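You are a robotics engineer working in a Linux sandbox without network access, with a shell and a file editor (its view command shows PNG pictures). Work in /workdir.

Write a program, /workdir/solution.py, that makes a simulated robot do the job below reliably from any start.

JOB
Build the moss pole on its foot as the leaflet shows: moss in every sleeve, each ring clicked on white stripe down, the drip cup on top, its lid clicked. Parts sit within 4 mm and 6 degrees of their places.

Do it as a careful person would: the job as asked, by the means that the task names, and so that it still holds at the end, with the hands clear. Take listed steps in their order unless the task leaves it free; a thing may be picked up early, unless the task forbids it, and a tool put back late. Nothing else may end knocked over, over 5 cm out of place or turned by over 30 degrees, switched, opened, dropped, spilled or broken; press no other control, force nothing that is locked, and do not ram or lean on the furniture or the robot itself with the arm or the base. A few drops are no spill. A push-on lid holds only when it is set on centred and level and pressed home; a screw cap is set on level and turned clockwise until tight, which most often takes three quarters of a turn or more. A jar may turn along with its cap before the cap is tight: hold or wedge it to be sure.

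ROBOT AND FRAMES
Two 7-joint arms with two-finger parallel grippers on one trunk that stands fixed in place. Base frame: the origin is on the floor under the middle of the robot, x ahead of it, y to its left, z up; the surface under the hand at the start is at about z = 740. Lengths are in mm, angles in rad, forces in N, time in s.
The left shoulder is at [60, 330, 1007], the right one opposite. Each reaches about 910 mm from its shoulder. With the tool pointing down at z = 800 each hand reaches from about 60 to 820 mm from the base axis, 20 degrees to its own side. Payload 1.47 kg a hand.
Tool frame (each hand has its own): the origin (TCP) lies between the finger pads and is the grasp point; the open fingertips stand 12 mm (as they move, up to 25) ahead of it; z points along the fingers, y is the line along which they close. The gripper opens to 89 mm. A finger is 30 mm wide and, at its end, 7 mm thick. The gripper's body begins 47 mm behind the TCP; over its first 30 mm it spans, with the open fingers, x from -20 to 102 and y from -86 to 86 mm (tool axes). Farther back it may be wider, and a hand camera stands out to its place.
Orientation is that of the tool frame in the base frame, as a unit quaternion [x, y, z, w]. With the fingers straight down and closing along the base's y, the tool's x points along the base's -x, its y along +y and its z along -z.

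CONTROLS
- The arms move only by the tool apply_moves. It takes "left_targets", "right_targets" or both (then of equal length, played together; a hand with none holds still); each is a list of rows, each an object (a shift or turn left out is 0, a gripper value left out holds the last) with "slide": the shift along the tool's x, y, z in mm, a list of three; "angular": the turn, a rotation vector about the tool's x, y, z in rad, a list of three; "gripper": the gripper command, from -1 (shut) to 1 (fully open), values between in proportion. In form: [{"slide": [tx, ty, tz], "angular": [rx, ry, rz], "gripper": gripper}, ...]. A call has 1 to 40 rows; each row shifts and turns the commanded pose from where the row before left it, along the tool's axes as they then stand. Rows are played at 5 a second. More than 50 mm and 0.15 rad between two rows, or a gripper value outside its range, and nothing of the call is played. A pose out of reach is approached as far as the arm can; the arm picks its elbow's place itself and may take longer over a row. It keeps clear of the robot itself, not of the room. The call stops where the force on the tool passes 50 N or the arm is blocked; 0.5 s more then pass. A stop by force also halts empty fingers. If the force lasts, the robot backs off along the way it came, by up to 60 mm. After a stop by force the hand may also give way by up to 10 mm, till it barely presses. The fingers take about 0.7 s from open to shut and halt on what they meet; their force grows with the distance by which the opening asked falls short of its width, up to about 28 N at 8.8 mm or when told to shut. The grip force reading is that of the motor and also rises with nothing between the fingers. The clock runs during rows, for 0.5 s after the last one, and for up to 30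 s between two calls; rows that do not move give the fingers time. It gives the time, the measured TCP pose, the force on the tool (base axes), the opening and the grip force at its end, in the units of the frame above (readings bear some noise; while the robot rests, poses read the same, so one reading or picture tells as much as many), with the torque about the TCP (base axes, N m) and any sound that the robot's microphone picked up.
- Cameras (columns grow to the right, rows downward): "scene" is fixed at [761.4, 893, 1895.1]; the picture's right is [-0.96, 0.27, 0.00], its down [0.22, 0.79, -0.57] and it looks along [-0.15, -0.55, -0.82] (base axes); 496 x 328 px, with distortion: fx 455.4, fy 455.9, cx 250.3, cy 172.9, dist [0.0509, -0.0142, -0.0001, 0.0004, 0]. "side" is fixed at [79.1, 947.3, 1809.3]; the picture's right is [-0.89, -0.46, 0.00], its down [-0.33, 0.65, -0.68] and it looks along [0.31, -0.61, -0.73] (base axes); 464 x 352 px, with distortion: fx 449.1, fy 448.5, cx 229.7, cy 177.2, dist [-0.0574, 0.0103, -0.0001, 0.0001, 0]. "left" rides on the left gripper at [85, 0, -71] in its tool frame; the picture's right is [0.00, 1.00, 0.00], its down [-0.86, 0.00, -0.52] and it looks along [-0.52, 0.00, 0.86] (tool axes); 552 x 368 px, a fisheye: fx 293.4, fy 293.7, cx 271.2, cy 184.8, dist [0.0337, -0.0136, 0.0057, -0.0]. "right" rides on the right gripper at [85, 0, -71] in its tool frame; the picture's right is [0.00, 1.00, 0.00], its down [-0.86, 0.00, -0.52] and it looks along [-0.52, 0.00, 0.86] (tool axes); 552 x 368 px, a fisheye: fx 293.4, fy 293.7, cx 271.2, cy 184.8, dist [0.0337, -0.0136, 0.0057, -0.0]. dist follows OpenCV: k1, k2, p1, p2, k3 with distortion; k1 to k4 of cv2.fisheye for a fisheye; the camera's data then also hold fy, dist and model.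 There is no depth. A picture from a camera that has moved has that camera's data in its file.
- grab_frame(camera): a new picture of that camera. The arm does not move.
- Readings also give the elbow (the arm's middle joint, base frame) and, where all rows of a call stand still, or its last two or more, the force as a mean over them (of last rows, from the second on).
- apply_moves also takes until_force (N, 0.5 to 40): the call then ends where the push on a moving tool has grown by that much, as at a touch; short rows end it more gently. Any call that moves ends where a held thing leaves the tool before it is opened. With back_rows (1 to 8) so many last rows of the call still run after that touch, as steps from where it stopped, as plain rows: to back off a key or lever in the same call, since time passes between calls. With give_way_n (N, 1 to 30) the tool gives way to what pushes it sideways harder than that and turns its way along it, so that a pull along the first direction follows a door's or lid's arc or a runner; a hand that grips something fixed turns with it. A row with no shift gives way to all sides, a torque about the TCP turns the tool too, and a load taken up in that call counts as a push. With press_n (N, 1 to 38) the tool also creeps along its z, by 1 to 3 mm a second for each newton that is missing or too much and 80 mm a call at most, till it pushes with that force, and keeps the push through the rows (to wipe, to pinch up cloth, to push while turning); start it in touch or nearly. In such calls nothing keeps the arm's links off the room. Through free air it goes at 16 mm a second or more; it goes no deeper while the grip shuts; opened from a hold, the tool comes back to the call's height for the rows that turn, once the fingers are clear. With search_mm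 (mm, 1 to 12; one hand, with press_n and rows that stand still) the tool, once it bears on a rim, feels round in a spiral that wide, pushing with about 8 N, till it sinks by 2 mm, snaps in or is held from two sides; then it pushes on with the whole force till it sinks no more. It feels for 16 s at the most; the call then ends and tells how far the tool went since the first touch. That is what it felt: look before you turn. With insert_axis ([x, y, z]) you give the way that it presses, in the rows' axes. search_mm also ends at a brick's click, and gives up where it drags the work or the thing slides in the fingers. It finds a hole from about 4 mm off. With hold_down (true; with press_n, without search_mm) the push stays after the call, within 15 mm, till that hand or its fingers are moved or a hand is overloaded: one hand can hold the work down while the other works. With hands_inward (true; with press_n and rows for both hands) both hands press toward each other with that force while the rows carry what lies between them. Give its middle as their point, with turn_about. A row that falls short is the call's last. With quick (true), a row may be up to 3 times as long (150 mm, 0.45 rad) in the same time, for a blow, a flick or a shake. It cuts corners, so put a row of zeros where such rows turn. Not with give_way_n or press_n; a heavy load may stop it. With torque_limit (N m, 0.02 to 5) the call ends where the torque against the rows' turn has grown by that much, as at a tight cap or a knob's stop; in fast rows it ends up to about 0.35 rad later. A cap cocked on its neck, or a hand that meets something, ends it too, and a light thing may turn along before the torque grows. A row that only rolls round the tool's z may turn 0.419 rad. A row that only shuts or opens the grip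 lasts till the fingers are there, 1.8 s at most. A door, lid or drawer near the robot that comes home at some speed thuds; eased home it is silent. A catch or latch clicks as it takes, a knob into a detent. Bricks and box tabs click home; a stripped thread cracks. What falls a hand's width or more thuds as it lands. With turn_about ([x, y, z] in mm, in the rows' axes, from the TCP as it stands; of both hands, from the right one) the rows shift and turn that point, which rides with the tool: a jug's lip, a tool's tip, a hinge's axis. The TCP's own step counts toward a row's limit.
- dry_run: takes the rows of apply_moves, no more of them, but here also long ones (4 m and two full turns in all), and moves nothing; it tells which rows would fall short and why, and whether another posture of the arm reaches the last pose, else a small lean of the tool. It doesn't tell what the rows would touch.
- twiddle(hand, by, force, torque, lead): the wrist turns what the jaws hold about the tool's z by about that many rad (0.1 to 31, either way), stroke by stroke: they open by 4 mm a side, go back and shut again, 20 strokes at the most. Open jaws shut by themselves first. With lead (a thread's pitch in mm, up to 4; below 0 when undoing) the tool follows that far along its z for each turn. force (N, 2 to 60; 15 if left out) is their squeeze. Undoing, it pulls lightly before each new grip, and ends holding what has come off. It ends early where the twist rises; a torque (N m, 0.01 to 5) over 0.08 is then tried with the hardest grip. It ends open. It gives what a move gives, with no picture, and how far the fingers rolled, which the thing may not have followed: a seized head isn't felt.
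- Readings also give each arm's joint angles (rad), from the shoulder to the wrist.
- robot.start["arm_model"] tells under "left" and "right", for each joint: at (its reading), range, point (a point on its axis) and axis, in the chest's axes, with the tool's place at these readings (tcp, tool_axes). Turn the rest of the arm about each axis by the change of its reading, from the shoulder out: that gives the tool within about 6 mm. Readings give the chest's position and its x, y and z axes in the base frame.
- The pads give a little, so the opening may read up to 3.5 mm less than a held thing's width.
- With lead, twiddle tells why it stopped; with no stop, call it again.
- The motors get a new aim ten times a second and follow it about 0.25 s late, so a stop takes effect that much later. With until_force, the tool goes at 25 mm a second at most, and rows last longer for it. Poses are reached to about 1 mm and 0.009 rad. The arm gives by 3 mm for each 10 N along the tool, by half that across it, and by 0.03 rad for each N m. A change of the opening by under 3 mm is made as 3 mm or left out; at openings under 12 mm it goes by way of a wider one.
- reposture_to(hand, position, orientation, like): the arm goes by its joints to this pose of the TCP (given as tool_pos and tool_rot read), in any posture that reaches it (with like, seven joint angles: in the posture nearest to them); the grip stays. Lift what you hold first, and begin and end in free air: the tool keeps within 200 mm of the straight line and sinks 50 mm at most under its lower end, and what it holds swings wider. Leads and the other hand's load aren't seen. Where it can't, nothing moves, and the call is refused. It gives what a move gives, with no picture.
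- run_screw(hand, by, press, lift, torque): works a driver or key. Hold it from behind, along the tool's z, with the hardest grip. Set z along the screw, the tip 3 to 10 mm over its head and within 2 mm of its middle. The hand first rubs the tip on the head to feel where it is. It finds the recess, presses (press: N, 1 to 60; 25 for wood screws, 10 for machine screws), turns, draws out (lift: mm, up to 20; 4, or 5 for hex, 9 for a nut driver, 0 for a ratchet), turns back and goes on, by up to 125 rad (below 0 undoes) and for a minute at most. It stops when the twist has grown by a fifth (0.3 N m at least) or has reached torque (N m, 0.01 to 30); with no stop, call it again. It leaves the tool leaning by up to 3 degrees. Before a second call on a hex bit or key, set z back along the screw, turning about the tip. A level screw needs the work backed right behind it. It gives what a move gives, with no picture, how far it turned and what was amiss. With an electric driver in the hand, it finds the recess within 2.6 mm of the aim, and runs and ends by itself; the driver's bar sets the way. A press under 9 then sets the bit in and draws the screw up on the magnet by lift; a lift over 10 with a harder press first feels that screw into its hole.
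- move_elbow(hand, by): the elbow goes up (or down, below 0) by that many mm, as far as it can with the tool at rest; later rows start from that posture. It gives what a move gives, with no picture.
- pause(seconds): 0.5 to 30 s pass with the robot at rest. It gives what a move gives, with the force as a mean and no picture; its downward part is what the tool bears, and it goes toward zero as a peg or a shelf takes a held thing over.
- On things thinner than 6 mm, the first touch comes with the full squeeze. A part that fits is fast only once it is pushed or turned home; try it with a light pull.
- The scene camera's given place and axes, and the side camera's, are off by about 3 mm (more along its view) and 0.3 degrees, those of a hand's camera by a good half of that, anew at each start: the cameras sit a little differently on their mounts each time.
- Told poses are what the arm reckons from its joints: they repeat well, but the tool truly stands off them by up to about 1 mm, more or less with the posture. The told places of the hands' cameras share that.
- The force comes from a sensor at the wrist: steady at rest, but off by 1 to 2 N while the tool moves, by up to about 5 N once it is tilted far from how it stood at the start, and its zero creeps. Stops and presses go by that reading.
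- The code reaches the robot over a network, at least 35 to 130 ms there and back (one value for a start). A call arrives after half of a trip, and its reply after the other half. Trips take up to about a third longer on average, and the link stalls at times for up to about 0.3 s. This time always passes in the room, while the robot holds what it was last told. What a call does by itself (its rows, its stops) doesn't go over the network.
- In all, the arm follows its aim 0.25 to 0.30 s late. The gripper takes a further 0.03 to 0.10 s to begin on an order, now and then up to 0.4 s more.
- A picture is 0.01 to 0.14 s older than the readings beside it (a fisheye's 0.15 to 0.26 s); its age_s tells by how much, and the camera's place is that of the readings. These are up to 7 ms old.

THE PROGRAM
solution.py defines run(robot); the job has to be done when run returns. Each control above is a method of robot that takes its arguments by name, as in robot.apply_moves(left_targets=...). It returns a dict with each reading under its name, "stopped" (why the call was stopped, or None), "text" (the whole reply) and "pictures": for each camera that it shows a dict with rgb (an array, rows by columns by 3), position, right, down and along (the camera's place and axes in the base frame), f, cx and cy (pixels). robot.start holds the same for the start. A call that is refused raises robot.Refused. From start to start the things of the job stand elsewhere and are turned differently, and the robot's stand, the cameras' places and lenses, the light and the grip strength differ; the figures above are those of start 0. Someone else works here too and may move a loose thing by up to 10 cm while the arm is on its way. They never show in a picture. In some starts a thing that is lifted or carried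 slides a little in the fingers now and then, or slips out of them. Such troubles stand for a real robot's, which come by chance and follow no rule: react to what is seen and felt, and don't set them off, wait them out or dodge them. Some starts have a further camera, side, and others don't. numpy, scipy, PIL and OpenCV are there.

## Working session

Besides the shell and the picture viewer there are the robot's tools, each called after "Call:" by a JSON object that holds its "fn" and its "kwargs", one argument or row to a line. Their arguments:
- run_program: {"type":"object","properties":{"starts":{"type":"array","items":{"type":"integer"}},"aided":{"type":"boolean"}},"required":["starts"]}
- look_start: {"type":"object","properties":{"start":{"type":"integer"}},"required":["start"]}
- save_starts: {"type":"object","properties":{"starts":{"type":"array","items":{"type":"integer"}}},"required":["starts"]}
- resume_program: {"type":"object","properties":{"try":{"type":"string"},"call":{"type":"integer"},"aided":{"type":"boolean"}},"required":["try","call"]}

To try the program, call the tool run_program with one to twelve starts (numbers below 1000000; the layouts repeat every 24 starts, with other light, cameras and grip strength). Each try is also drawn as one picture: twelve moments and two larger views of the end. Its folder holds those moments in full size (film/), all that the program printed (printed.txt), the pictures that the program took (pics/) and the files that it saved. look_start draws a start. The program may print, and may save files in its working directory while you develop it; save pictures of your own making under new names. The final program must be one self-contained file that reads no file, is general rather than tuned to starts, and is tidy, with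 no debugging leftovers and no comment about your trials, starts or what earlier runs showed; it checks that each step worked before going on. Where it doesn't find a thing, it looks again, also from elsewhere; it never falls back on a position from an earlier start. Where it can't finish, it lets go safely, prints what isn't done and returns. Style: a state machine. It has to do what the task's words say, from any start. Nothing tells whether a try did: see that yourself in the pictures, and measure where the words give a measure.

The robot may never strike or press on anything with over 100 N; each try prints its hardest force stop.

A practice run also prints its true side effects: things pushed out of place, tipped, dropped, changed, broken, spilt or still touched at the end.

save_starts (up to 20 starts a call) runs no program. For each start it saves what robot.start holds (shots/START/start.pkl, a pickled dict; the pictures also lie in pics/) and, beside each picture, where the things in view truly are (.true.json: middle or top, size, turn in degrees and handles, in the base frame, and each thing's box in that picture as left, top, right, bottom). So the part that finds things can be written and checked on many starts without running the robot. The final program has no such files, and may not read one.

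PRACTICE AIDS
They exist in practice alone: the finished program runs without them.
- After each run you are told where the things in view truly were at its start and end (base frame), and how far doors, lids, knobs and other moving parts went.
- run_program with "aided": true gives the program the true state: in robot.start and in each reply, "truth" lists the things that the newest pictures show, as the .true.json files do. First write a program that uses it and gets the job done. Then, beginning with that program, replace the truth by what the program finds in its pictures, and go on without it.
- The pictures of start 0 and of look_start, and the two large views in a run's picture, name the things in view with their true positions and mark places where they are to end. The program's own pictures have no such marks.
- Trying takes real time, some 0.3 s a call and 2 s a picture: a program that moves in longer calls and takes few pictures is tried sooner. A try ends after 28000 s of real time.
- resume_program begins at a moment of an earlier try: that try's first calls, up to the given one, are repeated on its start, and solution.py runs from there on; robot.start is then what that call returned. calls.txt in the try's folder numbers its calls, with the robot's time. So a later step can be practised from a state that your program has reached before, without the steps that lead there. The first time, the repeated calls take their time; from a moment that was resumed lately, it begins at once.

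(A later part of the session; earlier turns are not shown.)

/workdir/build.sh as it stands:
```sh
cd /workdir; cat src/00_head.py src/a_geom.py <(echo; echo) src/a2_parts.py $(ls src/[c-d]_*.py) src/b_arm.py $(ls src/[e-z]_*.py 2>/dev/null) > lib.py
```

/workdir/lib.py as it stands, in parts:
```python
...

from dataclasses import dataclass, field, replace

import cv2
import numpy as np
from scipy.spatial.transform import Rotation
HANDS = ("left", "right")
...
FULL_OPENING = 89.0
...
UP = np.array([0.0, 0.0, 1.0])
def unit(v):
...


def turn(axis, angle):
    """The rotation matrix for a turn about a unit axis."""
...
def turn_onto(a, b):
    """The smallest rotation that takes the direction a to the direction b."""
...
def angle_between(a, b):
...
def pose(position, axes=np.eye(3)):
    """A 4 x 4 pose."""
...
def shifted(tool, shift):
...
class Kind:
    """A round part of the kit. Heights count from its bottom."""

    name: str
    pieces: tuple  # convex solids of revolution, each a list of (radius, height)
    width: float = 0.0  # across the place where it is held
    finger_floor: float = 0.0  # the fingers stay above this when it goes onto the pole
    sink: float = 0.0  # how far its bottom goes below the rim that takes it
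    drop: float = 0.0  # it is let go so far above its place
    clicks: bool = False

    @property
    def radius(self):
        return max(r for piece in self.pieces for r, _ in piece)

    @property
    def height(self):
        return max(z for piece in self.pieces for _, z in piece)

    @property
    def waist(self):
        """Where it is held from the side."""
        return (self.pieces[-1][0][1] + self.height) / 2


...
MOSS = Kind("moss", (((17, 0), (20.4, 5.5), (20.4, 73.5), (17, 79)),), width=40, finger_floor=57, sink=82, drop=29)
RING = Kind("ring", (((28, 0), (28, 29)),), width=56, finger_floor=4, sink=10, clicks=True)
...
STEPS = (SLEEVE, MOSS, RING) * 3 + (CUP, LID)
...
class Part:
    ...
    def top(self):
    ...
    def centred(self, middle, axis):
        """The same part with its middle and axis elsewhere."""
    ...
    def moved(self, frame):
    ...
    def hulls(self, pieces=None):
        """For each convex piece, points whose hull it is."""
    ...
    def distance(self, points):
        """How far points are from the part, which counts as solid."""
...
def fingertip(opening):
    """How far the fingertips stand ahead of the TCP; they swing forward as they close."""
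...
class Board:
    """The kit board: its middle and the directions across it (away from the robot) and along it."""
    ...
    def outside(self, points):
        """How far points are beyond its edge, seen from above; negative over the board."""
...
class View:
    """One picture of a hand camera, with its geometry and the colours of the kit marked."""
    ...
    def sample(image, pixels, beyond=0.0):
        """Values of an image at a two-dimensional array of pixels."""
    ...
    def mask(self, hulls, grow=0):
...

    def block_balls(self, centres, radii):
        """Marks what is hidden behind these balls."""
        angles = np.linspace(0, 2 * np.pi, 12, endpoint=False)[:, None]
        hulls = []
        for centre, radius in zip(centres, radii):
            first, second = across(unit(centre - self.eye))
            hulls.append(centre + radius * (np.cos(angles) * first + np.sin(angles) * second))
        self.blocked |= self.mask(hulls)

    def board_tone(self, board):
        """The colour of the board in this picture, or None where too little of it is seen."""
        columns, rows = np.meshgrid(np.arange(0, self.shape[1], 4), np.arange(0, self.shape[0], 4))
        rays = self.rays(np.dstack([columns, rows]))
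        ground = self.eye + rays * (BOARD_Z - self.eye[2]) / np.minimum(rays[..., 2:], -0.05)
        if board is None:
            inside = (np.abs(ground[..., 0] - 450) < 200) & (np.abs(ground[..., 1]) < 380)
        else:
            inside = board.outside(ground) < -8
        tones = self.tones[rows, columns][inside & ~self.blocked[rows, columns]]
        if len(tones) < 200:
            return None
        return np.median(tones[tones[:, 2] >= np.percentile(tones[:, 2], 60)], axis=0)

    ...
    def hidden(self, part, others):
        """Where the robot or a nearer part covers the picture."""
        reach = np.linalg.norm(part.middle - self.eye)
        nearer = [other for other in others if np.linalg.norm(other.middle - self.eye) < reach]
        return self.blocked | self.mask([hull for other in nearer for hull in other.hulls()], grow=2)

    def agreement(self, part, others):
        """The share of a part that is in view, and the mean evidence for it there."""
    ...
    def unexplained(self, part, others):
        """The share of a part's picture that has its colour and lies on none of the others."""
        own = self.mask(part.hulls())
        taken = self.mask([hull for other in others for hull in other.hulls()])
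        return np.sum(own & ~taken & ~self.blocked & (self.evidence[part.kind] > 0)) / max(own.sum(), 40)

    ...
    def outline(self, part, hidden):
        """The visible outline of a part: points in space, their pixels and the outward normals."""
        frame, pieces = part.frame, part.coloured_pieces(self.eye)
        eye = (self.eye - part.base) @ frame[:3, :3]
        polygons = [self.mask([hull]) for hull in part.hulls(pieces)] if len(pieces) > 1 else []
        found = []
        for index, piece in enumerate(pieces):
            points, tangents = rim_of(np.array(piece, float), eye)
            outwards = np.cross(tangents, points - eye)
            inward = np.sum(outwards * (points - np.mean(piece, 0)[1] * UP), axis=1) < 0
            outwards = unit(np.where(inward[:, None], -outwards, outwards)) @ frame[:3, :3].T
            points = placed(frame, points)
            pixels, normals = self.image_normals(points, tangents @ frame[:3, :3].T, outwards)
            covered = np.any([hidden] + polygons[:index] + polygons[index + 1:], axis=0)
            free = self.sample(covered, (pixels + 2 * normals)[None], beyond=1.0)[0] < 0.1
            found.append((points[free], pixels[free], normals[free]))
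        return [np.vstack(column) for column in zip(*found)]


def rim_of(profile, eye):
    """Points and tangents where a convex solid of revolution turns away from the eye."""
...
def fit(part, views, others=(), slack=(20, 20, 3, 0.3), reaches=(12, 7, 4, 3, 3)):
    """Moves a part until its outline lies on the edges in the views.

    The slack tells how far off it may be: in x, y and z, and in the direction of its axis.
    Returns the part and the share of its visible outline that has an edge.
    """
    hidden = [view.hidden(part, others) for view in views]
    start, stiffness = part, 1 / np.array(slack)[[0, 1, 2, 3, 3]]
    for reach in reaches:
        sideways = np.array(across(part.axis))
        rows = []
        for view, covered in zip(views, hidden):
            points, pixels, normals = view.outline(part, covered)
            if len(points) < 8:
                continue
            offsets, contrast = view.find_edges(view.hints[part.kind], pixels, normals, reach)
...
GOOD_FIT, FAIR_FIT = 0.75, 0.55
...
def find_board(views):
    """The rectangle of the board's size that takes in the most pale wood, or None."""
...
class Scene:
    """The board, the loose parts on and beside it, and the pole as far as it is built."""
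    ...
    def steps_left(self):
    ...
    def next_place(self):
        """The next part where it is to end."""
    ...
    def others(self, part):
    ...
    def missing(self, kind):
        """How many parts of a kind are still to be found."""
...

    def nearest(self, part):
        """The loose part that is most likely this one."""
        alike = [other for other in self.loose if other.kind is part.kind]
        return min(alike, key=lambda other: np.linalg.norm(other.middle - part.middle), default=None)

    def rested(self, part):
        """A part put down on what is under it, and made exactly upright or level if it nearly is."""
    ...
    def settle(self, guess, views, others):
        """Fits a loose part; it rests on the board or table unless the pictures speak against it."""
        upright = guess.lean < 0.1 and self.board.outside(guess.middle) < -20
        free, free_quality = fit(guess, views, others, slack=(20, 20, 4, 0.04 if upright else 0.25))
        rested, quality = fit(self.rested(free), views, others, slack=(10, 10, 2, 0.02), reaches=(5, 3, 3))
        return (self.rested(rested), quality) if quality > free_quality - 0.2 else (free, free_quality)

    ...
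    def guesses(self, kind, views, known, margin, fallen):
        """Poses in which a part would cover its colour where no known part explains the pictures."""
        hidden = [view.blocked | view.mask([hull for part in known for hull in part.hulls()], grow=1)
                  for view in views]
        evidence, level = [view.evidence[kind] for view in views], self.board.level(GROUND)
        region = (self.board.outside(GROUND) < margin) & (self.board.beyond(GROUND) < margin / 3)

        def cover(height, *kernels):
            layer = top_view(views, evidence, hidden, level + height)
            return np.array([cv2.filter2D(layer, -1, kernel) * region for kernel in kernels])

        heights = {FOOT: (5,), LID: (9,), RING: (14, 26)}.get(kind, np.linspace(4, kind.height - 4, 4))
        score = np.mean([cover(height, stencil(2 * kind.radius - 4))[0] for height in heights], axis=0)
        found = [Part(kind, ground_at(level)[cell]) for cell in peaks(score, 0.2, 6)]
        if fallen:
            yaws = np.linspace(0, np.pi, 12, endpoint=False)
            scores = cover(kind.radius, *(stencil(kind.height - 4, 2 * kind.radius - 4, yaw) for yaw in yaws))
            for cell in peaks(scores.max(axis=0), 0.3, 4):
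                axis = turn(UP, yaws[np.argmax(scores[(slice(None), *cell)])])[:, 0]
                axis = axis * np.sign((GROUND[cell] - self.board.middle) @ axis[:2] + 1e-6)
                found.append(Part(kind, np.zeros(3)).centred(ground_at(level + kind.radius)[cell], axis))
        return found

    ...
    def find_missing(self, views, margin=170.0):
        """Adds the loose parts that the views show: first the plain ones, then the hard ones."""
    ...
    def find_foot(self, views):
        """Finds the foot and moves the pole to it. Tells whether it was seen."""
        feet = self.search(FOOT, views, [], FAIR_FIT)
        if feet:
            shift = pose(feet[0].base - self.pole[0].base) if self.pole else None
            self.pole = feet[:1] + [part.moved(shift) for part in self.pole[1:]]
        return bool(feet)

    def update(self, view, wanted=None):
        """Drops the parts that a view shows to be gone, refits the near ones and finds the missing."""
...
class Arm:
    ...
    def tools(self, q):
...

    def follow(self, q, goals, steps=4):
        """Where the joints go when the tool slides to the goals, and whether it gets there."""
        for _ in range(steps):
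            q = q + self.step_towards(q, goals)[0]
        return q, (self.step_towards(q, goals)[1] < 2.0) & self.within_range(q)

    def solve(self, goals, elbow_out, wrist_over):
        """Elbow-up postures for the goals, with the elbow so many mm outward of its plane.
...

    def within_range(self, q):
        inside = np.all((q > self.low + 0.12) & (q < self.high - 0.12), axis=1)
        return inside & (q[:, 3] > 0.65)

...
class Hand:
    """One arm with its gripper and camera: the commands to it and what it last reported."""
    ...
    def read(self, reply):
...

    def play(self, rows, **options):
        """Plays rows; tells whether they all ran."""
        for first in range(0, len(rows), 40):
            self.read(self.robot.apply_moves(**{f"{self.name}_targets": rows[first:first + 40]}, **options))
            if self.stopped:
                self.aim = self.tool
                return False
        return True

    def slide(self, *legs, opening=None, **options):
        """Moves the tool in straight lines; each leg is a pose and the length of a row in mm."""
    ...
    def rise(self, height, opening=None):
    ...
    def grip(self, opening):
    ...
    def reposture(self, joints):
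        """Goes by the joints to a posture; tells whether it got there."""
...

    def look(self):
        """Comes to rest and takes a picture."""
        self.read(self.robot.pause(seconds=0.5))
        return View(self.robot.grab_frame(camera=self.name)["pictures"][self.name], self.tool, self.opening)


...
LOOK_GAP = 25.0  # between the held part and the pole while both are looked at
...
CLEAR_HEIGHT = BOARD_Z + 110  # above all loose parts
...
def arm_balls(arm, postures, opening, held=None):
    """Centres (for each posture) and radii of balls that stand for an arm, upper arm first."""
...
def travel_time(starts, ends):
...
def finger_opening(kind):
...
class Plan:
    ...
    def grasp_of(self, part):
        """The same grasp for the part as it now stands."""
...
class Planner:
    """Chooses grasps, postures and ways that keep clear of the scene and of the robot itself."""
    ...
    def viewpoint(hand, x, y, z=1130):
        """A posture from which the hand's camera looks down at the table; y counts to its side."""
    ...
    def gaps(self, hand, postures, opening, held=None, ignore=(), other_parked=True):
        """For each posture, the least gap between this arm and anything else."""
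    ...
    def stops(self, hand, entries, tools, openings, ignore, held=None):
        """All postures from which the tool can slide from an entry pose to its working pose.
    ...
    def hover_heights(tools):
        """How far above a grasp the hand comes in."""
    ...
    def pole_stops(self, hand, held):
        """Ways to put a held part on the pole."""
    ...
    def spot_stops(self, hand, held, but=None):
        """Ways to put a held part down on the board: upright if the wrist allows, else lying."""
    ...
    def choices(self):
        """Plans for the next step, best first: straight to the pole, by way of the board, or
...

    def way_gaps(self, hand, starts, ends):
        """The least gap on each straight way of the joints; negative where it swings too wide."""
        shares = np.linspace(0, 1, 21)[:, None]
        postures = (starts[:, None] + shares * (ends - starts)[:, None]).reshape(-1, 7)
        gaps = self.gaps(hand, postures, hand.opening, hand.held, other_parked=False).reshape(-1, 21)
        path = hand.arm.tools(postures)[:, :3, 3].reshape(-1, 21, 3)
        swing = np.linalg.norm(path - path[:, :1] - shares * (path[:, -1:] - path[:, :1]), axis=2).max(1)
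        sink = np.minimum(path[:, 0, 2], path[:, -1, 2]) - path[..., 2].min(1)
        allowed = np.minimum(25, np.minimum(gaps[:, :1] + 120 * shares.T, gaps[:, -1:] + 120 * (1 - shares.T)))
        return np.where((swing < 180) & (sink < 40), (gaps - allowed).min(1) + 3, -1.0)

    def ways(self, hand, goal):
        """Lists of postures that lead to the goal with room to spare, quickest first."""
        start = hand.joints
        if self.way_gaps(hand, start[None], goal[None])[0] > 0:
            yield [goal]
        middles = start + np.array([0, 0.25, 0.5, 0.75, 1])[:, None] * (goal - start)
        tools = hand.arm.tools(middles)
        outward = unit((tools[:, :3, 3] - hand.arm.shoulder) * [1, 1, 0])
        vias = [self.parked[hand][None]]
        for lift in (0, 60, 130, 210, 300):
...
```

```bash
cd /workdir && python - <<'EOF'
s=open('src/00_head.py').read()
s=s.replace("from dataclasses import dataclass, field, replace\n","from dataclasses import dataclass, field, replace\nfrom enum import Enum, auto\nfrom itertools import islice, product\n")
open('src/00_head.py','w').write(s)
s=open('src/c_vision.py').read()
s=s.replace('def board_tone(self, board):','def board_tone(self, board, parts):')
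s=s.replace('''        if board is None:
            inside = (np.abs(ground[..., 0] - 450) < 200) & (np.abs(ground[..., 1]) < 380)
        else:
            inside = board.outside(ground) < -8
        tones = self.tones[rows, columns][inside & ~self.blocked[rows, columns]]
''','''        covered = self.blocked | self.parts_mask(parts)
        tones = self.tones[rows, columns][(board.outside(ground) < -8) & ~covered[rows, columns]]
''')
s=s.replace('''    def block_balls(self''','''    def parts_mask(self, parts, grow=0):
        return self.mask([hull for part in parts for hull in part.hulls()], grow)

    def block_balls(self''')
s=s.replace("self.mask([hull for other in nearer for hull in other.hulls()], grow=2)","self.parts_mask(nearer, grow=2)")
s=s.replace('''        own = self.mask(part.hulls())
        taken = self.mask([hull for other in others for hull in other.hulls()])
''','''        own, taken = self.parts_mask([part]), self.parts_mask(others)
''')
s=s.replace('''    hidden = [view.hidden(part, others) for view in views]
    start,''','''    alike = [other for other in others if other.kind is part.kind]
    hidden = [view.hidden(part, others) | view.parts_mask(alike, grow=2) for view in views]
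    start,''')
s=s.replace('''            points, tangents = rim_of(np.array(piece, float), eye)
''','''            points, tangents = rim_of(np.array(piece, float), eye)
            if part.sunk > 0:
                points, tangents = (array[points[:, 2] > part.sunk + 1] for array in (points, tangents))
''')
s=s.replace('''            free = self.sample(covered''','''            if len(points) == 0:
                continue
            free = self.sample(covered''').replace("        found = []\n        for index, piece","        found = [(np.zeros((0, 3)), np.zeros((0, 2)), np.zeros((0, 2)))]\n        for index, piece")
open('src/c_vision.py','w').write(s)
s=open('src/d_scene.py').read()
s=s.replace('''        hidden = [view.blocked | view.mask([hull for part in known for hull in part.hulls()], grow=1)
                  for view in views]
''','''        hidden = [view.blocked | view.parts_mask(known, grow=1) for view in views]
''')
open('src/d_scene.py','w').write(s)
s=open('src/f_plan.py').read()
s=s.replace('''        start = hand.joints
        if self.way_gaps''','''        start = hand.joints
        if self.gaps(hand, goal[None], hand.opening, hand.held, other_parked=False)[0] < 0:
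            return
        if self.way_gaps''')
s=s.replace('''    def way_gaps(self''','''    def can_slide(self, hand, goal, opening, ignore):
        """Whether the tool gets to a pose in a straight line, clear of everything but the ignored."""
        postures, start = hand.joints[None], hand.tool[:3, 3]
        for share in (0.3, 0.6, 0.8, 1.0):
            step = pose(start + share * (goal[:3, 3] - start), goal[:3, :3])
            postures, usable = hand.arm.follow(postures, step[None], steps=6, margin=0.03)
            if not usable[0] or self.gaps(hand, postures, opening, None, ignore, other_parked=False)[0] < 1:
                return False
        return True

    def way_gaps(self''')
open('src/f_plan.py','w').write(s)
s=open('src/b_arm.py').read()
s=s.replace("def follow(self, q, goals, steps=4):","def follow(self, q, goals, steps=4, margin=0.12):").replace("< 2.0) & self.within_range(q)\n\n    def solve","< 2.0) & self.within_range(q, margin)\n\n    def solve").replace("def within_range(self, q):","def within_range(self, q, margin=0.12):").replace("(q > self.low + 0.12) & (q < self.high - 0.12)","(q > self.low + margin) & (q < self.high - margin)").replace("(q[:, 3] > 0.65)","(q[:, 3] > 0.53 + margin)")
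open('src/b_arm.py','w').write(s)
EOF
cat > src/g_build.py <<'EOF'
# --------------------------------------------------------------------------------------------
# The job
# --------------------------------------------------------------------------------------------

TOUCH_FORCE = 5.0
CLICK_FORCE = 24.0
MOST_SETBACKS = 14  # for one step of the leaflet
VIEWPOINTS = ((380, 200), (330, 460), (500, 330), (300, 280), (480, 90), (480, 500))


class State(Enum):
    SURVEY = auto()
    CHOOSE = auto()
    APPROACH = auto()
    GRASP = auto()
    CARRY = auto()
    AIM = auto()
    SEAT = auto()
    PRESS = auto()
    CHECK = auto()
    SET_DOWN = auto()
    RECOVER = auto()
    FINISH = auto()
    GIVE_UP = auto()


class Builder:
    """The state machine. Each state has a method of its name that returns the next state."""

    def __init__(self, robot):
        self.hands = [Hand(robot, name) for name in HANDS]
        self.scene = Scene(Board(np.array([450.0, -40.0]), np.eye(2)))
        self.planner = Planner(self.scene, self.hands)
        self.first_views = [(hand, View(robot.start["pictures"][hand.name], hand.tool, hand.opening))
                            for hand in self.hands]
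        for hand, view in self.first_views:
            self.block_robot(hand, view)
        self.tones = {hand: np.array([0.3, -0.35, -0.7]) for hand in self.hands}
        self.plan = self.hand = self.rim = self.seat_pose = None
        self.setbacks = self.unfound = 0
        self.trouble, self.doubts = "", []

    def run(self):
        state = State.SURVEY
        while state is not None:
            state = getattr(self, state.name.lower())()

    def setback(self, trouble, state):
        """Notes what went wrong and goes back to a state, unless that has happened too often."""
        print(f"Step {len(self.scene.pole)}: {trouble}.")
        self.trouble, self.setbacks = trouble, self.setbacks + 1
        return state if self.setbacks <= MOST_SETBACKS else State.GIVE_UP

    # Looking and moving

    def block_robot(self, hand, view):
        other = self.planner.other(hand)
        centres, radii = arm_balls(other.arm, other.joints[None], other.opening, other.held)
        view.block_balls(centres[0], radii + 12)

    def classify(self, hand, view):
        held = [hand.held.moved(hand.tool)] if hand.held else []
        tone = view.board_tone(self.scene.board, self.scene.parts + held)
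        if tone is not None:
            self.tones[hand] = tone
        view.classify(self.tones[hand])

    def look(self, hand):
        view = hand.look()
        self.block_robot(hand, view)
        self.classify(hand, view)
        return view

    def go(self, hand, posture):
        """Takes a hand to a posture by a clear way; tells whether it got there."""
        for _ in range(3):
            if np.abs(hand.joints - posture).max() < 0.05:
                return True
            start = hand.joints
            for way in islice(self.planner.ways(hand, posture), 8):
                if all(hand.reposture(waypoint) and not hand.lost_load for waypoint in way):
                    return True
                if hand.lost_load:
                    return False
                if np.abs(hand.joints - start).max() > 0.05:
                    break
            else:
                return False
        return False

    def park(self, hand):
        parked = self.planner.parked[hand]
        return self.go(hand, parked) or (hand.rise(60) and self.go(hand, parked))

    def go_to_stop(self, stops):
        """Takes the working hand to the best of the stops that it can get to."""
        hand = self.hand
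        if stops is not None:
            for index in np.argsort(stops.costs + travel_time(hand.joints, stops.postures))[:6]:
                if self.go(hand, stops.postures[index]):
                    return stops.tools[index]
                if hand.lost_load:
                    break
        return None

    def measure_load(self, view):
        """Finds how the held part sits in the fingers, and hides it in the view."""
        hand, slack = self.hand, (4, 4, 4, 0.08)
        part, quality = fit(hand.held.moved(hand.tool), [view], slack=slack)
        if quality < 0.8:
            pad = fingertip(hand.opening) * UP
            for down, aside, tilt in product((0, 6, 13), (-7, 0, 7), (-0.22, 0, 0.22)):
                swing = turn([0, 1, 0], tilt)
                guess = hand.held.moved(pose(pad - swing @ pad + [aside, 0, down], swing))
                other, other_quality = fit(guess.moved(hand.tool), [view], slack=(8, 8, 8, 0.15))
                if other_quality > quality + 0.08:
                    part, quality = other, other_quality
        if quality > 0.45:
            held = part.moved(np.linalg.inv(hand.tool))
            hand.held = held.centred(held.middle, unit(held.axis * [1, 0, 1]))
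        view.blocked |= view.parts_mask([hand.held.moved(hand.tool)], grow=3)

    def measure_socket(self, view):
        """The part that takes the next one, as this view shows it; None if it is not seen."""
        socket, best = self.scene.socket, (None, 0.45)
        for shift in ((0, 0), (6, 0), (-6, 0), (0, 6), (0, -6)):
            found = fit(socket.moved(pose([*shift, 0])), [view], self.scene.others(socket), (8, 8, 3, 0.02))
            best = max(best, found, key=lambda result: result[1])
            if best[1] > GOOD_FIT:
                break
        return best[0]

    def let_go(self):
        self.hand.grip(finger_opening(self.hand.held.kind))
        self.hand.held = self.scene.in_hand = None

    def downward(self):
        return (-UP @ self.hand.tool[:3, :3]).tolist()

    # The states

    def survey(self):
        """Looks over the table from one viewpoint after another until everything is found."""
        scene, taken, self.first_views = self.scene, self.first_views, []
        for count, (x, y) in enumerate(VIEWPOINTS, 1):
            for hand in sorted(self.hands, key=lambda h: h.arm.outward * h.tool[1, 3]):
                if self.go(hand, self.planner.viewpoint(hand, x, y, 1130 if len(scene.pole) < 8 else 1170)):
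                    taken.append((hand, self.look(hand)))
            views = [view for _, view in taken]
            if not scene.pole:
                for _ in range(2):
                    for hand, view in taken:
                        self.classify(hand, view)
                    scene.board = find_board(views) or scene.board
            if count > 1 and scene.find_foot(views):
                scene.loose = []
                scene.find_missing(views, margin=170.0 if count == 2 else 300.0)
                if scene.unfound == 0:
                    break
        self.unfound = scene.unfound
        if not scene.pole:
            return self.setback("the foot is not to be seen", State.GIVE_UP)
        if self.hand and self.hand.held:
            return State.CARRY
        if not any(part.kind is scene.steps_left[0] for part in scene.loose):
            return self.setback(f"no {scene.steps_left[0].name} is to be seen", State.GIVE_UP)
        return State.CHOOSE

    def choose(self):
        """Picks a hand, a part and a grasp, and takes the hand over that part."""
        if not self.scene.steps_left:
            return State.FINISH
        if self.scene.unfound > self.unfound:
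            return State.SURVEY
        self.unfound = self.scene.unfound
        for plan in islice(self.planner.choices(), 12):
            if self.park(self.planner.other(plan.hand)) and self.go(plan.hand, plan.posture):
                self.plan, self.hand = plan, plan.hand
                return State.APPROACH
        return self.setback(f"there is no clear way to a {self.scene.steps_left[0].name}", State.SURVEY)

    def approach(self):
        """Looks at the part from close by and brings the open fingers down round it."""
        hand, plan = self.hand, self.plan
        self.scene.update(self.look(hand), wanted=self.scene.nearest(plan.part))
        part = self.scene.nearest(plan.part)
        if part is None or np.linalg.norm(part.middle - plan.part.middle) > 20:
            return self.setback(f"the {plan.part.kind.name} is not where it was seen", State.CHOOSE)
        grasp, opening = plan.grasp_of(part), finger_opening(part.kind)
        if angle_between(part.axis, plan.part.axis) > 0.15 or not self.planner.can_slide(hand, grasp, opening, [part]):
            return self.setback(f"the {part.kind.name} needs another grasp", State.CHOOSE)
        self.plan = replace(plan, part=part, grasp=grasp)
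        above = shifted(grasp, (hand.aim[2, 3] - grasp[2, 3]) * UP)
        if not hand.slide((above, 10), (grasp, 10), opening=opening, until_force=TOUCH_FORCE):
            hand.slide((above, 20), opening=opening)
            hand.grip(FULL_OPENING)
            return self.setback("the fingers met something on their way down", State.APPROACH)
        return State.GRASP

    def grasp(self):
        """Closes the fingers if the part is still between them, and lifts it."""
        hand, part = self.hand, self.plan.part
        hover = self.planner.hover_heights(self.plan.grasp)
        seen, quality = fit(part, [self.look(hand)], self.scene.others(part), slack=(8, 8, 3, 0.05))
        if quality > 0.4 and np.linalg.norm(seen.middle - part.middle) < 8:
            hand.grip(0)
            if abs(hand.opening - part.kind.width) < 4.5:
                hand.held, hand.snapped = seen.moved(np.linalg.inv(hand.tool)), False
                hand.held = hand.held.centred(hand.held.middle * [1, 0, 1], unit(hand.held.axis * [1, 0, 1]))
                self.scene.loose.remove(part)
                self.scene.in_hand = part.kind
                hand.rise(CLEAR_HEIGHT - part.lowest)
                return State.RECOVER if hand.lost_load else State.SET_DOWN if self.plan.relay else State.CARRY
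            hand.grip(finger_opening(part.kind))
        hand.rise(hover)
        hand.grip(FULL_OPENING)
        return self.setback(f"the {part.kind.name} is not between the fingers", State.APPROACH)

    def carry(self):
        """Takes the held part to where it and the pole's top are both in view."""
        hand = self.hand
        if hand.fits_on_pole and self.park(self.planner.other(hand)):
            if self.go_to_stop(self.planner.pole_stops(hand, hand.held)) is not None:
                return State.AIM
        if hand.lost_load:
            return State.RECOVER
        return self.setback(f"the {hand.held.kind.name} cannot go on the pole as it is held", State.SET_DOWN)

    def aim(self):
        """Measures the held part and the pole in one picture, and lines the one up over the other."""
        hand, scene = self.hand, self.scene
        view, expected = self.look(hand), scene.socket
        if hand.lost_load:
            return State.RECOVER
        self.measure_load(view)
        scene.update(view)
        socket = self.measure_socket(view)
        if socket is None:
            return self.setback("the pole's top is not to be seen", State.SURVEY)
        scene.move_pole((socket.top - scene.socket.top) * [1, 1, 0])
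        held = hand.held.moved(hand.tool)
        if np.linalg.norm(scene.socket.top - expected.top) > 15 or held.lean > 0.12 or not hand.fits_on_pole:
            return self.setback("the part or the pole has shifted", State.CARRY)
        axes = turn_onto(held.axis, UP) @ hand.tool[:3, :3]
        self.rim = socket.top
        self.seat_pose = pose(self.rim - held.kind.sink * UP - axes @ hand.held.base, axes)
        hand.slide((shifted(self.seat_pose, (held.kind.sink + LOOK_GAP - 5) * UP), 15))
        return State.RECOVER if hand.lost_load else State.SEAT

    def seat(self):
        """Lowers the part into the pole, feels for the opening if need be, and pushes it home."""
        hand, kind = self.hand, self.hand.held.kind

        def height():
            return hand.tool[2, 3] - self.seat_pose[2, 3] - kind.drop

        def lower(start, *stages, force=TOUCH_FORCE):
            legs = [(shifted(start, (left - height()) * UP), step) for left, step in stages]
            return hand.slide(*legs, until_force=force)

        hand.rest()
        amiss = (self.rim - hand.held.moved(hand.tool).base) * [1, 1, 0]
        rim, end = kind.sink - kind.drop, 0.0 if kind.drop else -4.0
        free = lower(shifted(hand.aim, amiss), (height() - 3, 5), (rim + 4, 5), (max(rim - 6, 0), 2), (end, 3))
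        if not free and not hand.lost_load and rim + 6 > height() > 4:
            hand.play([{}] * 3, press_n=9, search_mm=4, insert_axis=self.downward())
            hand.aim = hand.tool
            if 4 < height() < rim - 2:
                free = lower(hand.aim, (end, 3), force=2 * TOUCH_FORCE)
        if hand.lost_load:
            return State.RECOVER
        if height() > 4 or (free and not kind.drop):
            hand.rise(rim + LOOK_GAP - height())
            return self.setback(f"the {kind.name} did not find its seat", State.CARRY)
        if kind.clicks and not hand.snapped:
            lower(hand.aim, (height() - 11, 1.2), force=CLICK_FORCE)
            hand.slide((hand.tool, 10))
        self.seat_pose = hand.tool
        self.let_go()
        return State.PRESS if kind.clicks and not hand.snapped else State.CHECK

    def press(self):
        """Pushes a ring or the lid home with the fingertips."""
        hand, place = self.hand, self.scene.next_place()
        opening = 45.0 if place.kind is RING else 0.0
        axes = hand.tool[:3, :3]
        corner = np.array([-15.0 * np.sign(axes[2, 0]) * (abs(axes[2, 0]) > 0.08), 0.0, fingertip(opening)])
        touching = pose(place.top - axes @ corner, axes)
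        hand.rise(touching[2, 3] + 15 - hand.aim[2, 3])
        hand.slide((shifted(touching, 15 * UP), 10))
        hand.grip(opening)
        hand.slide((shifted(touching, 4 * UP), 4), (shifted(touching, -16 * UP), 1.2), until_force=CLICK_FORCE + 8)
        if not hand.snapped:
            self.doubts.append(f"the {place.kind.name} of step {len(self.scene.pole)} was not heard to click")
        hand.rise(15)
        return State.CHECK

    def check(self):
        """Draws the hand back and looks whether the part sits on the pole."""
        hand, place = self.hand, self.scene.next_place()
        hand.rise(max(place.top[2] + 50 - hand.aim[2, 3], 30))
        hand.grip(FULL_OPENING)
        view = self.look(hand)
        if not self.scene.shows_seated([view]):
            return self.setback(f"the {place.kind.name} is not seen in its place", State.SURVEY)
        self.scene.pole.append(place)
        self.scene.update(view)
        self.setbacks = 0
        return State.CHOOSE

    def set_down(self):
        """Stands the held part on a free spot of the board, to take it anew."""
        hand = self.hand
        tool = self.go_to_stop(self.planner.spot_stops(hand, hand.held))
        if hand.lost_load:
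            return State.RECOVER
        if tool is None:
            return self.setback(f"there is no room to put the {hand.held.kind.name} down", State.GIVE_UP)
        planned, view = hand.held.moved(tool), self.look(hand)
        self.measure_load(view)
        self.scene.update(view)
        axes = turn_onto(tool[:3, :3] @ hand.held.axis, planned.axis) @ tool[:3, :3]
        tool = pose(planned.middle - axes @ hand.held.middle, axes)
        if (min(part.distance(planned.middle) for part in self.scene.parts) < planned.kind.radius + 15
                or not self.planner.can_slide(hand, tool, hand.opening, [])):
            return self.setback("the spot is not free", State.SET_DOWN)
        hand.slide((shifted(tool, 60 * UP), 20))
        hand.slide((shifted(tool, 8 * UP), 5), (shifted(tool, -8 * UP), 2), until_force=TOUCH_FORCE)
        if hand.lost_load:
            return State.RECOVER
        self.scene.loose.append(self.scene.rested(hand.held.moved(hand.tool)))
        self.let_go()
        hand.rise(self.planner.hover_heights(hand.aim))
        hand.grip(FULL_OPENING)
        self.scene.update(self.look(hand))
        self.setbacks += 1
        return State.CHOOSE if self.setbacks <= MOST_SETBACKS else State.GIVE_UP

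    def recover(self):
        """Opens the empty hand and looks for the part that has left it."""
        hand, kind = self.hand, self.hand.held.kind
        hand.held = self.scene.in_hand = None
        hand.rise(max(CLEAR_HEIGHT + 60 - hand.aim[2, 3], 40))
        hand.grip(FULL_OPENING)
        return self.setback(f"the {kind.name} has slipped out of the fingers", State.SURVEY)

    def finish(self):
        for hand in self.hands:
            self.park(hand)
        print("Not sure: " + "; ".join(self.doubts) + "." if self.doubts else "The moss pole is built.")

    def give_up(self):
        """Puts down what is held, takes the hands away and tells what is left to do."""
        self.setbacks = 0
        while self.hand and self.hand.held and self.set_down() is State.SET_DOWN:
            pass
        for hand in self.hands:
            if not hand.held:
                self.park(hand)
        left = ", ".join(kind.name for kind in self.scene.steps_left)
        print(f"Not done, because {self.trouble}. Still to go on the pole: {left}.")


def run(robot):
    Builder(robot).run()
EOF
python - <<'EOF'
s=open('/workdir/src/e_hand.py').read()
s=s.replace('''    def play(self''','''    @property
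    def lost_load(self):
        return self.held is not None and self.opening < self.held.kind.width - 8

    @property
    def fits_on_pole(self):
        """Whether the held part can be put on the pole without the fingers touching that."""
        held, tip = self.held, fingertip(self.held.kind.width)
        lowest = min((np.array([x, 0, tip]) - held.base) @ held.axis for x in (-15, 15))
        return lowest > held.kind.finger_floor - 5 and angle_between(held.axis, -UP) < 0.6

    def play(self''')
s=s.replace('''    def look(self):
        """Comes to rest and takes a picture."""
        self.read(self.robot.pause(seconds=0.5))
''','''    def rest(self):
        self.read(self.robot.pause(seconds=0.5))

    def look(self):
        self.rest()
''')
open('/workdir/src/e_hand.py','w').write(s)
s=open('/workdir/src/d_scene.py').read()
s=s.replace('''    def nearest(self''','''    @property
    def unfound(self):
        return sum(self.missing(kind) for kind in set(STEPS))

    def move_pole(self, shift):
        self.pole = [part.moved(pose(shift)) for part in self.pole]

    def nearest(self''')
s=s.replace('''        if feet:
            shift = pose(feet[0].base - self.pole[0].base) if self.pole else None
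            self.pole = feet[:1] + [part.moved(shift) for part in self.pole[1:]]
        return bool(feet)
''','''        if feet and self.pole:
            self.move_pole((feet[0].base - self.pole[0].base) * [1, 1, 0])
        self.pole = self.pole or [self.rested(replace(foot, axis=UP)) for foot in feet[:1]]
        return bool(feet)

    def shows_seated(self, views):
        """Whether the next part is seen in its place on the pole."""
        place = self.next_place()
        if place.kind is MOSS:
            shares, support = np.array([view.agreement(replace(place, sunk=75), self.loose) for view in views]).T
            return shares.max() > 0.5 and np.average(support, weights=shares) > 0.4
        seen, quality = fit(place, views, self.others(None), slack=(5, 5, 5, 0.05))
        off = seen.top - place.top
        return quality > 0.5 and np.hypot(*off[:2]) < 7 and abs(off[2]) < 6 and seen.lean < 0.1
''')
open('/workdir/src/d_scene.py','w').write(s)
EOF
cat > dev.py <<'EOF'


# ---- practice logging (not part of the final program) ----
import pickle as _pk, time as _tm, traceback as _tb
_L={'n':0,'clock':0,'truth':None,'force':None}
def _f(v,d=1): return np.round(np.asarray(v,float),d).tolist()
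def _p(p): return None if p is None else f"{p.kind.name}{_f(p.middle)}/{np.degrees(p.lean):.0f}"
_read=Hand.read
def _rd(self,reply):
    _read(self,reply); _L['clock']=reply.get('clock',0); _L['force']=reply.get(self.name+'_ft_force')
    ex=[l for l in reply.get('text','').split('\n') if l.startswith('heard') or 'since the first touch' in l]
    if self.stopped or ex: print(f"      !{_L['clock']} {self.name} at {_f(self.tool[:3,3])} F{_L['force']} w{self.opening}",str(self.stopped)[:110],ex)
Hand.read=_rd
_rep=Hand.reposture
def _rp(self,q):
    ok=_rep(self,q)
    if not ok or np.abs(self.joints-q).max()>.06: print('      reposture',self.name,ok,_f(self.arm.tools(q[None])[0,:3,3],0),_f(q,2),_f(self.joints-q,2))
    return ok
Hand.reposture=_rp
def _hl(self):
    self.rest(); r=self.robot.grab_frame(camera=self.name); _L['pic']=dict(r['pictures'][self.name]); _L['truth']=r.get('truth')
    return View(_L['pic'],self.tool,self.opening)
Hand.look=_hl
_look=Builder.look
def _lk(self,hand):
    v=_look(self,hand); _L['n']+=1; sc=self.scene; o=self.planner.other(hand)
    pp=lambda p:(p.kind.name,p.base,p.axis,p.sunk)
    _pk.dump(dict(pic=_L['pic'],truth=_L['truth'],hand=hand.name,tool=hand.tool,opening=hand.opening,blocked=np.packbits(v.blocked),tone=self.tones[hand],joints=hand.joints,other=o.joints,
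        held=pp(hand.held) if hand.held else None,loose=[pp(p) for p in sc.loose],pole=[pp(p) for p in sc.pole],board=(sc.board.middle,sc.board.axes),state=_L['state']),open(f"v{_L['n']:03d}.pkl",'wb'))
    return v
Builder.look=_lk
_fit=fit
def fit(*a,**k):
    r=_fit(*a,**k); _L['fits'].append(r); return r
_L['fits']=[]
def _wrap(name):
    f=getattr(Builder,name)
    def g(self):
        _L['state']=name; t=_tm.process_time(); _L['fits']=[]; r=f(self); h=self.hand; sc=self.scene; x=''
        if name=='survey': x=f"board{_f(sc.board.middle)} "+' '.join(_p(p) for p in sc.parts)
        if name=='choose' and r is State.APPROACH: p=self.plan; x=f"{h.name} {_p(p.part)} relay={p.relay} cost{p.cost:.1f} z{_f(p.grasp[:3,2],2)} q{_f(p.posture,1)}"
        if name=='approach': x=_p(self.plan.part)
        if name in('grasp','check') and _L['fits']: x=f"{_p(_L['fits'][0][0])} q{_L['fits'][0][1]:.2f}"
        if name in('grasp','aim','seat') and h.held: x+=f" held{_f(h.held.base)} tilt{np.degrees(h.held.axis[0]):.1f} w{h.opening}"
        if name=='aim' and _L['fits']: x+=f" qh{_L['fits'][0][1]:.2f} n{len(_L['fits'])} rim{_f(self.rim) if self.rim is not None else None} qs{_L['fits'][-1][1]:.2f} seat{_f(self.seat_pose[:3,3]) if self.seat_pose is not None else None}"
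        if name=='seat': x+=f" at{_f(h.tool[:3,3])} snapped={h.snapped}"
        print(f"{_L['clock']:6.1f} v{_L['n']} {name}->{r.name if r else None} cpu{_tm.process_time()-t:.1f} {x}")
        return r
    setattr(Builder,name,g)
for _s in State: _wrap(_s.name.lower())
EOF
cat > mk.sh <<'EOF'
cd /workdir; bash build.sh; if [ "$1" = final ]; then cp lib.py solution.py; else cat lib.py dev.py > solution.py; fi; python -c "import solution" && wc -l solution.py
EOF
bash mk.sh; python -m pyflakes lib.py 2>/dev/null
```

```text
1639 solution.py
```

Call:
{"fn": "run_program", "kwargs": {
  "starts": [1],
  "aided": true
}}

```text
start 1: the program ran to its end; ended at 225 s after 134 calls; force stops 0; side effects: mp ring0 is still touched; picture: runs/007_start1/film.png
truly, at the start (base frame, mm): cast pole foot middle [488.0, -59.0, 763.0], turned 143.0 degrees; black mesh sleeve middle [572.0, 356.0, 791.0], turned 150.0 degrees; pressed moss core middle [526.0, 178.0, 788.0], turned -165.0 degrees; black mesh sleeve middle [583.0, 77.0, 791.0], turned 130.0 degrees; pressed moss core middle [484.0, 99.0, 788.0], turned 19.0 degrees; black mesh sleeve middle [448.0, 196.0, 791.0], turned -14.0 degrees; pressed moss core middle [343.0, 43.0, 788.0], turned 37.0 degrees; white drip cup middle [550.0, -277.0, 774.0], turned -147.0 degrees; green joining ring middle [332.0, -142.0, 763.0], turned -41.0 degrees; green joining ring middle [321.0, -35.0, 763.0], turned 166.0 degrees; green joining ring middle [385.0, -296.0, 763.0], turned -165.0 degrees; blue drip lid middle [529.0, -393.0, 762.0], turned -133.0 degrees; moss pole kit board middle [480.0, -61.0, 744.0], turned -91.0 degrees; moss pole leaflet middle [878.0, -149.0, 873.0], turned -106.0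 degrees
truly, at the end (base frame, mm): cast pole foot middle [488.0, -59.0, 763.0], turned 143.0 degrees; black mesh sleeve middle [572.0, 356.0, 791.0], turned 150.0 degrees; pressed moss core middle [526.0, 178.0, 788.0], turned -165.0 degrees; black mesh sleeve middle [488.0, -60.0, 803.0], turned 100.0 degrees; pressed moss core middle [488.0, -59.0, 803.0], turned 10.0 degrees; black mesh sleeve middle [488.0, -60.0, 891.0], turned -74.0 degrees; pressed moss core middle [488.0, -59.0, 891.0], turned 26.0 degrees; white drip cup middle [550.0, -277.0, 774.0], turned -147.0 degrees; green joining ring middle [430.0, -42.0, 977.0], turned 19.0 degrees; green joining ring middle [321.0, -35.0, 763.0], turned 166.0 degrees; green joining ring middle [488.0, -60.0, 851.0], turned -119.0 degrees; blue drip lid middle [529.0, -394.0, 762.0], turned -133.0 degrees; moss pole kit board middle [480.0, -61.0, 744.0], turned -91.0 degrees
8, 1.2, -0.6, 1.3, 1.7]
 150.2 v17 approach->GRASP cpu0.1 sleeve[445.6, 197.7, 791.5]/0
 155.0 v18 grasp->CARRY cpu0.1 sleeve[445.0, 197.8, 787.9]/0 q0.99 held[-0.8, -0.0, 81.0] tilt0.4 w47.5
      reposture right True [488.0, -12.0, 971.0] [-0.29, 0.39, 1.09, 1.75, -0.37, 1.22, 2.47] [0.05, -0.03, -0.07, 0.0, 0.04, -0.01, -0.03]
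 156.7 v18 carry->AIM cpu0.1 
 159.5 v19 aim->SEAT cpu0.1  held[-0.7, -0.3, 81.1] tilt-0.3 w47.5 qh0.96 n4 rim[488.5, -56.7, 862.8] qs0.86 seat[488.2, -57.8, 927.9]
      !164.6 right at [488.1, -57.0, 926.5] F[0.0, 0.3, 0.7] w47.5 stopped in row 15 (right hand): the force on the tool changed by as much as was asked; the commanded pose now  []
 165.6 v19 seat->CHECK cpu0.0  at[488.1, -57.0, 926.4] snapped=False
 169.1 v20 check->CHOOSE cpu0.1 sleeve[488.8, -56.8, 887.8]/0 q0.83
 173.5 v20 choose->APPROACH cpu2.4 right moss[343.5, 40.0, 788.5]/0 relay=False cost6.9 z[0.0, 0.0, -1.0] q[-1.0, -0.3, 1.8, 2.2, 0.4, 0.9, 1.7]
 178.1 v21 approach->GRASP cpu0.1 moss[342.1, 45.5, 788.5]/0
 182.8 v22 grasp->CARRY cpu0.1 moss[341.8, 46.0, 785.2]/1 q0.95 held[-1.9, 0.0, 83.8] tilt1.0 w40.0
      reposture right False [476.0, -12.0, 1043.0] [-0.37, 0.38, 1.24, 1.61, -0.38, 1.42, 2.23] [-0.43, -0.65, 0.39, 0.47, 0.69, -0.37, -0.49]
 185.8 v22 carry->AIM cpu0.4 
 188.5 v23 aim->SEAT cpu0.1  held[-2.3, -0.0, 83.9] tilt1.5 w40.0 qh0.97 n6 rim[487.8, -58.0, 932.0] qs0.97 seat[487.8, -58.0, 934.0]
 196.6 v23 seat->CHECK cpu0.0  at[488.0, -58.3, 963.3] snapped=False
 199.9 v24 check->CHOOSE cpu0.1 ring[330.6, -138.5, 756.8]/10 q0.88
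 208.9 v24 choose->APPROACH cpu1.5 left ring[331.3, -138.5, 759.0]/10 relay=False cost11.7 z[0.13, -0.05, -0.99] q[0.2, 0.4, 0.9, 2.0, -0.6, 0.9, 0.1]
 215.3 v25 approach->GRASP cpu0.1 ring[335.1, -139.3, 760.0]/12
 220.0 v26 grasp->CARRY cpu0.1 ring[333.7, -140.1, 762.6]/12 q0.66 held[-0.3, 0.0, 25.5] tilt11.3 w54.8
 223.3 v26 carry->AIM cpu0.4 
Step 6: the part or the pole has shifted.
 224.4 v27 aim->CARRY cpu0.2  held[6.1, -2.3, 20.1] tilt-0.6 w54.8 qh0.57 n29 rim[487.8, -58.0, 932.0] qs1.00 seat[488.2, -58.3, 963.5]
Step 6: the ring cannot go on the pole as it is held.
 224.4 v27 carry->SET_DOWN cpu0.0 
Step 6: there is no room to put the ring down.
 224.4 v27 set_down->GIVE_UP cpu0.0 
Step 6: there is no room to put the ring down.
 224.4 v27 set_down->GIVE_UP cpu0.0 
Not done, because there is no room to put the ring down. Still to go on the pole: ring, sleeve, moss, ring, cup, lid.
 224.4 v27 give_up->None cpu0.0
```

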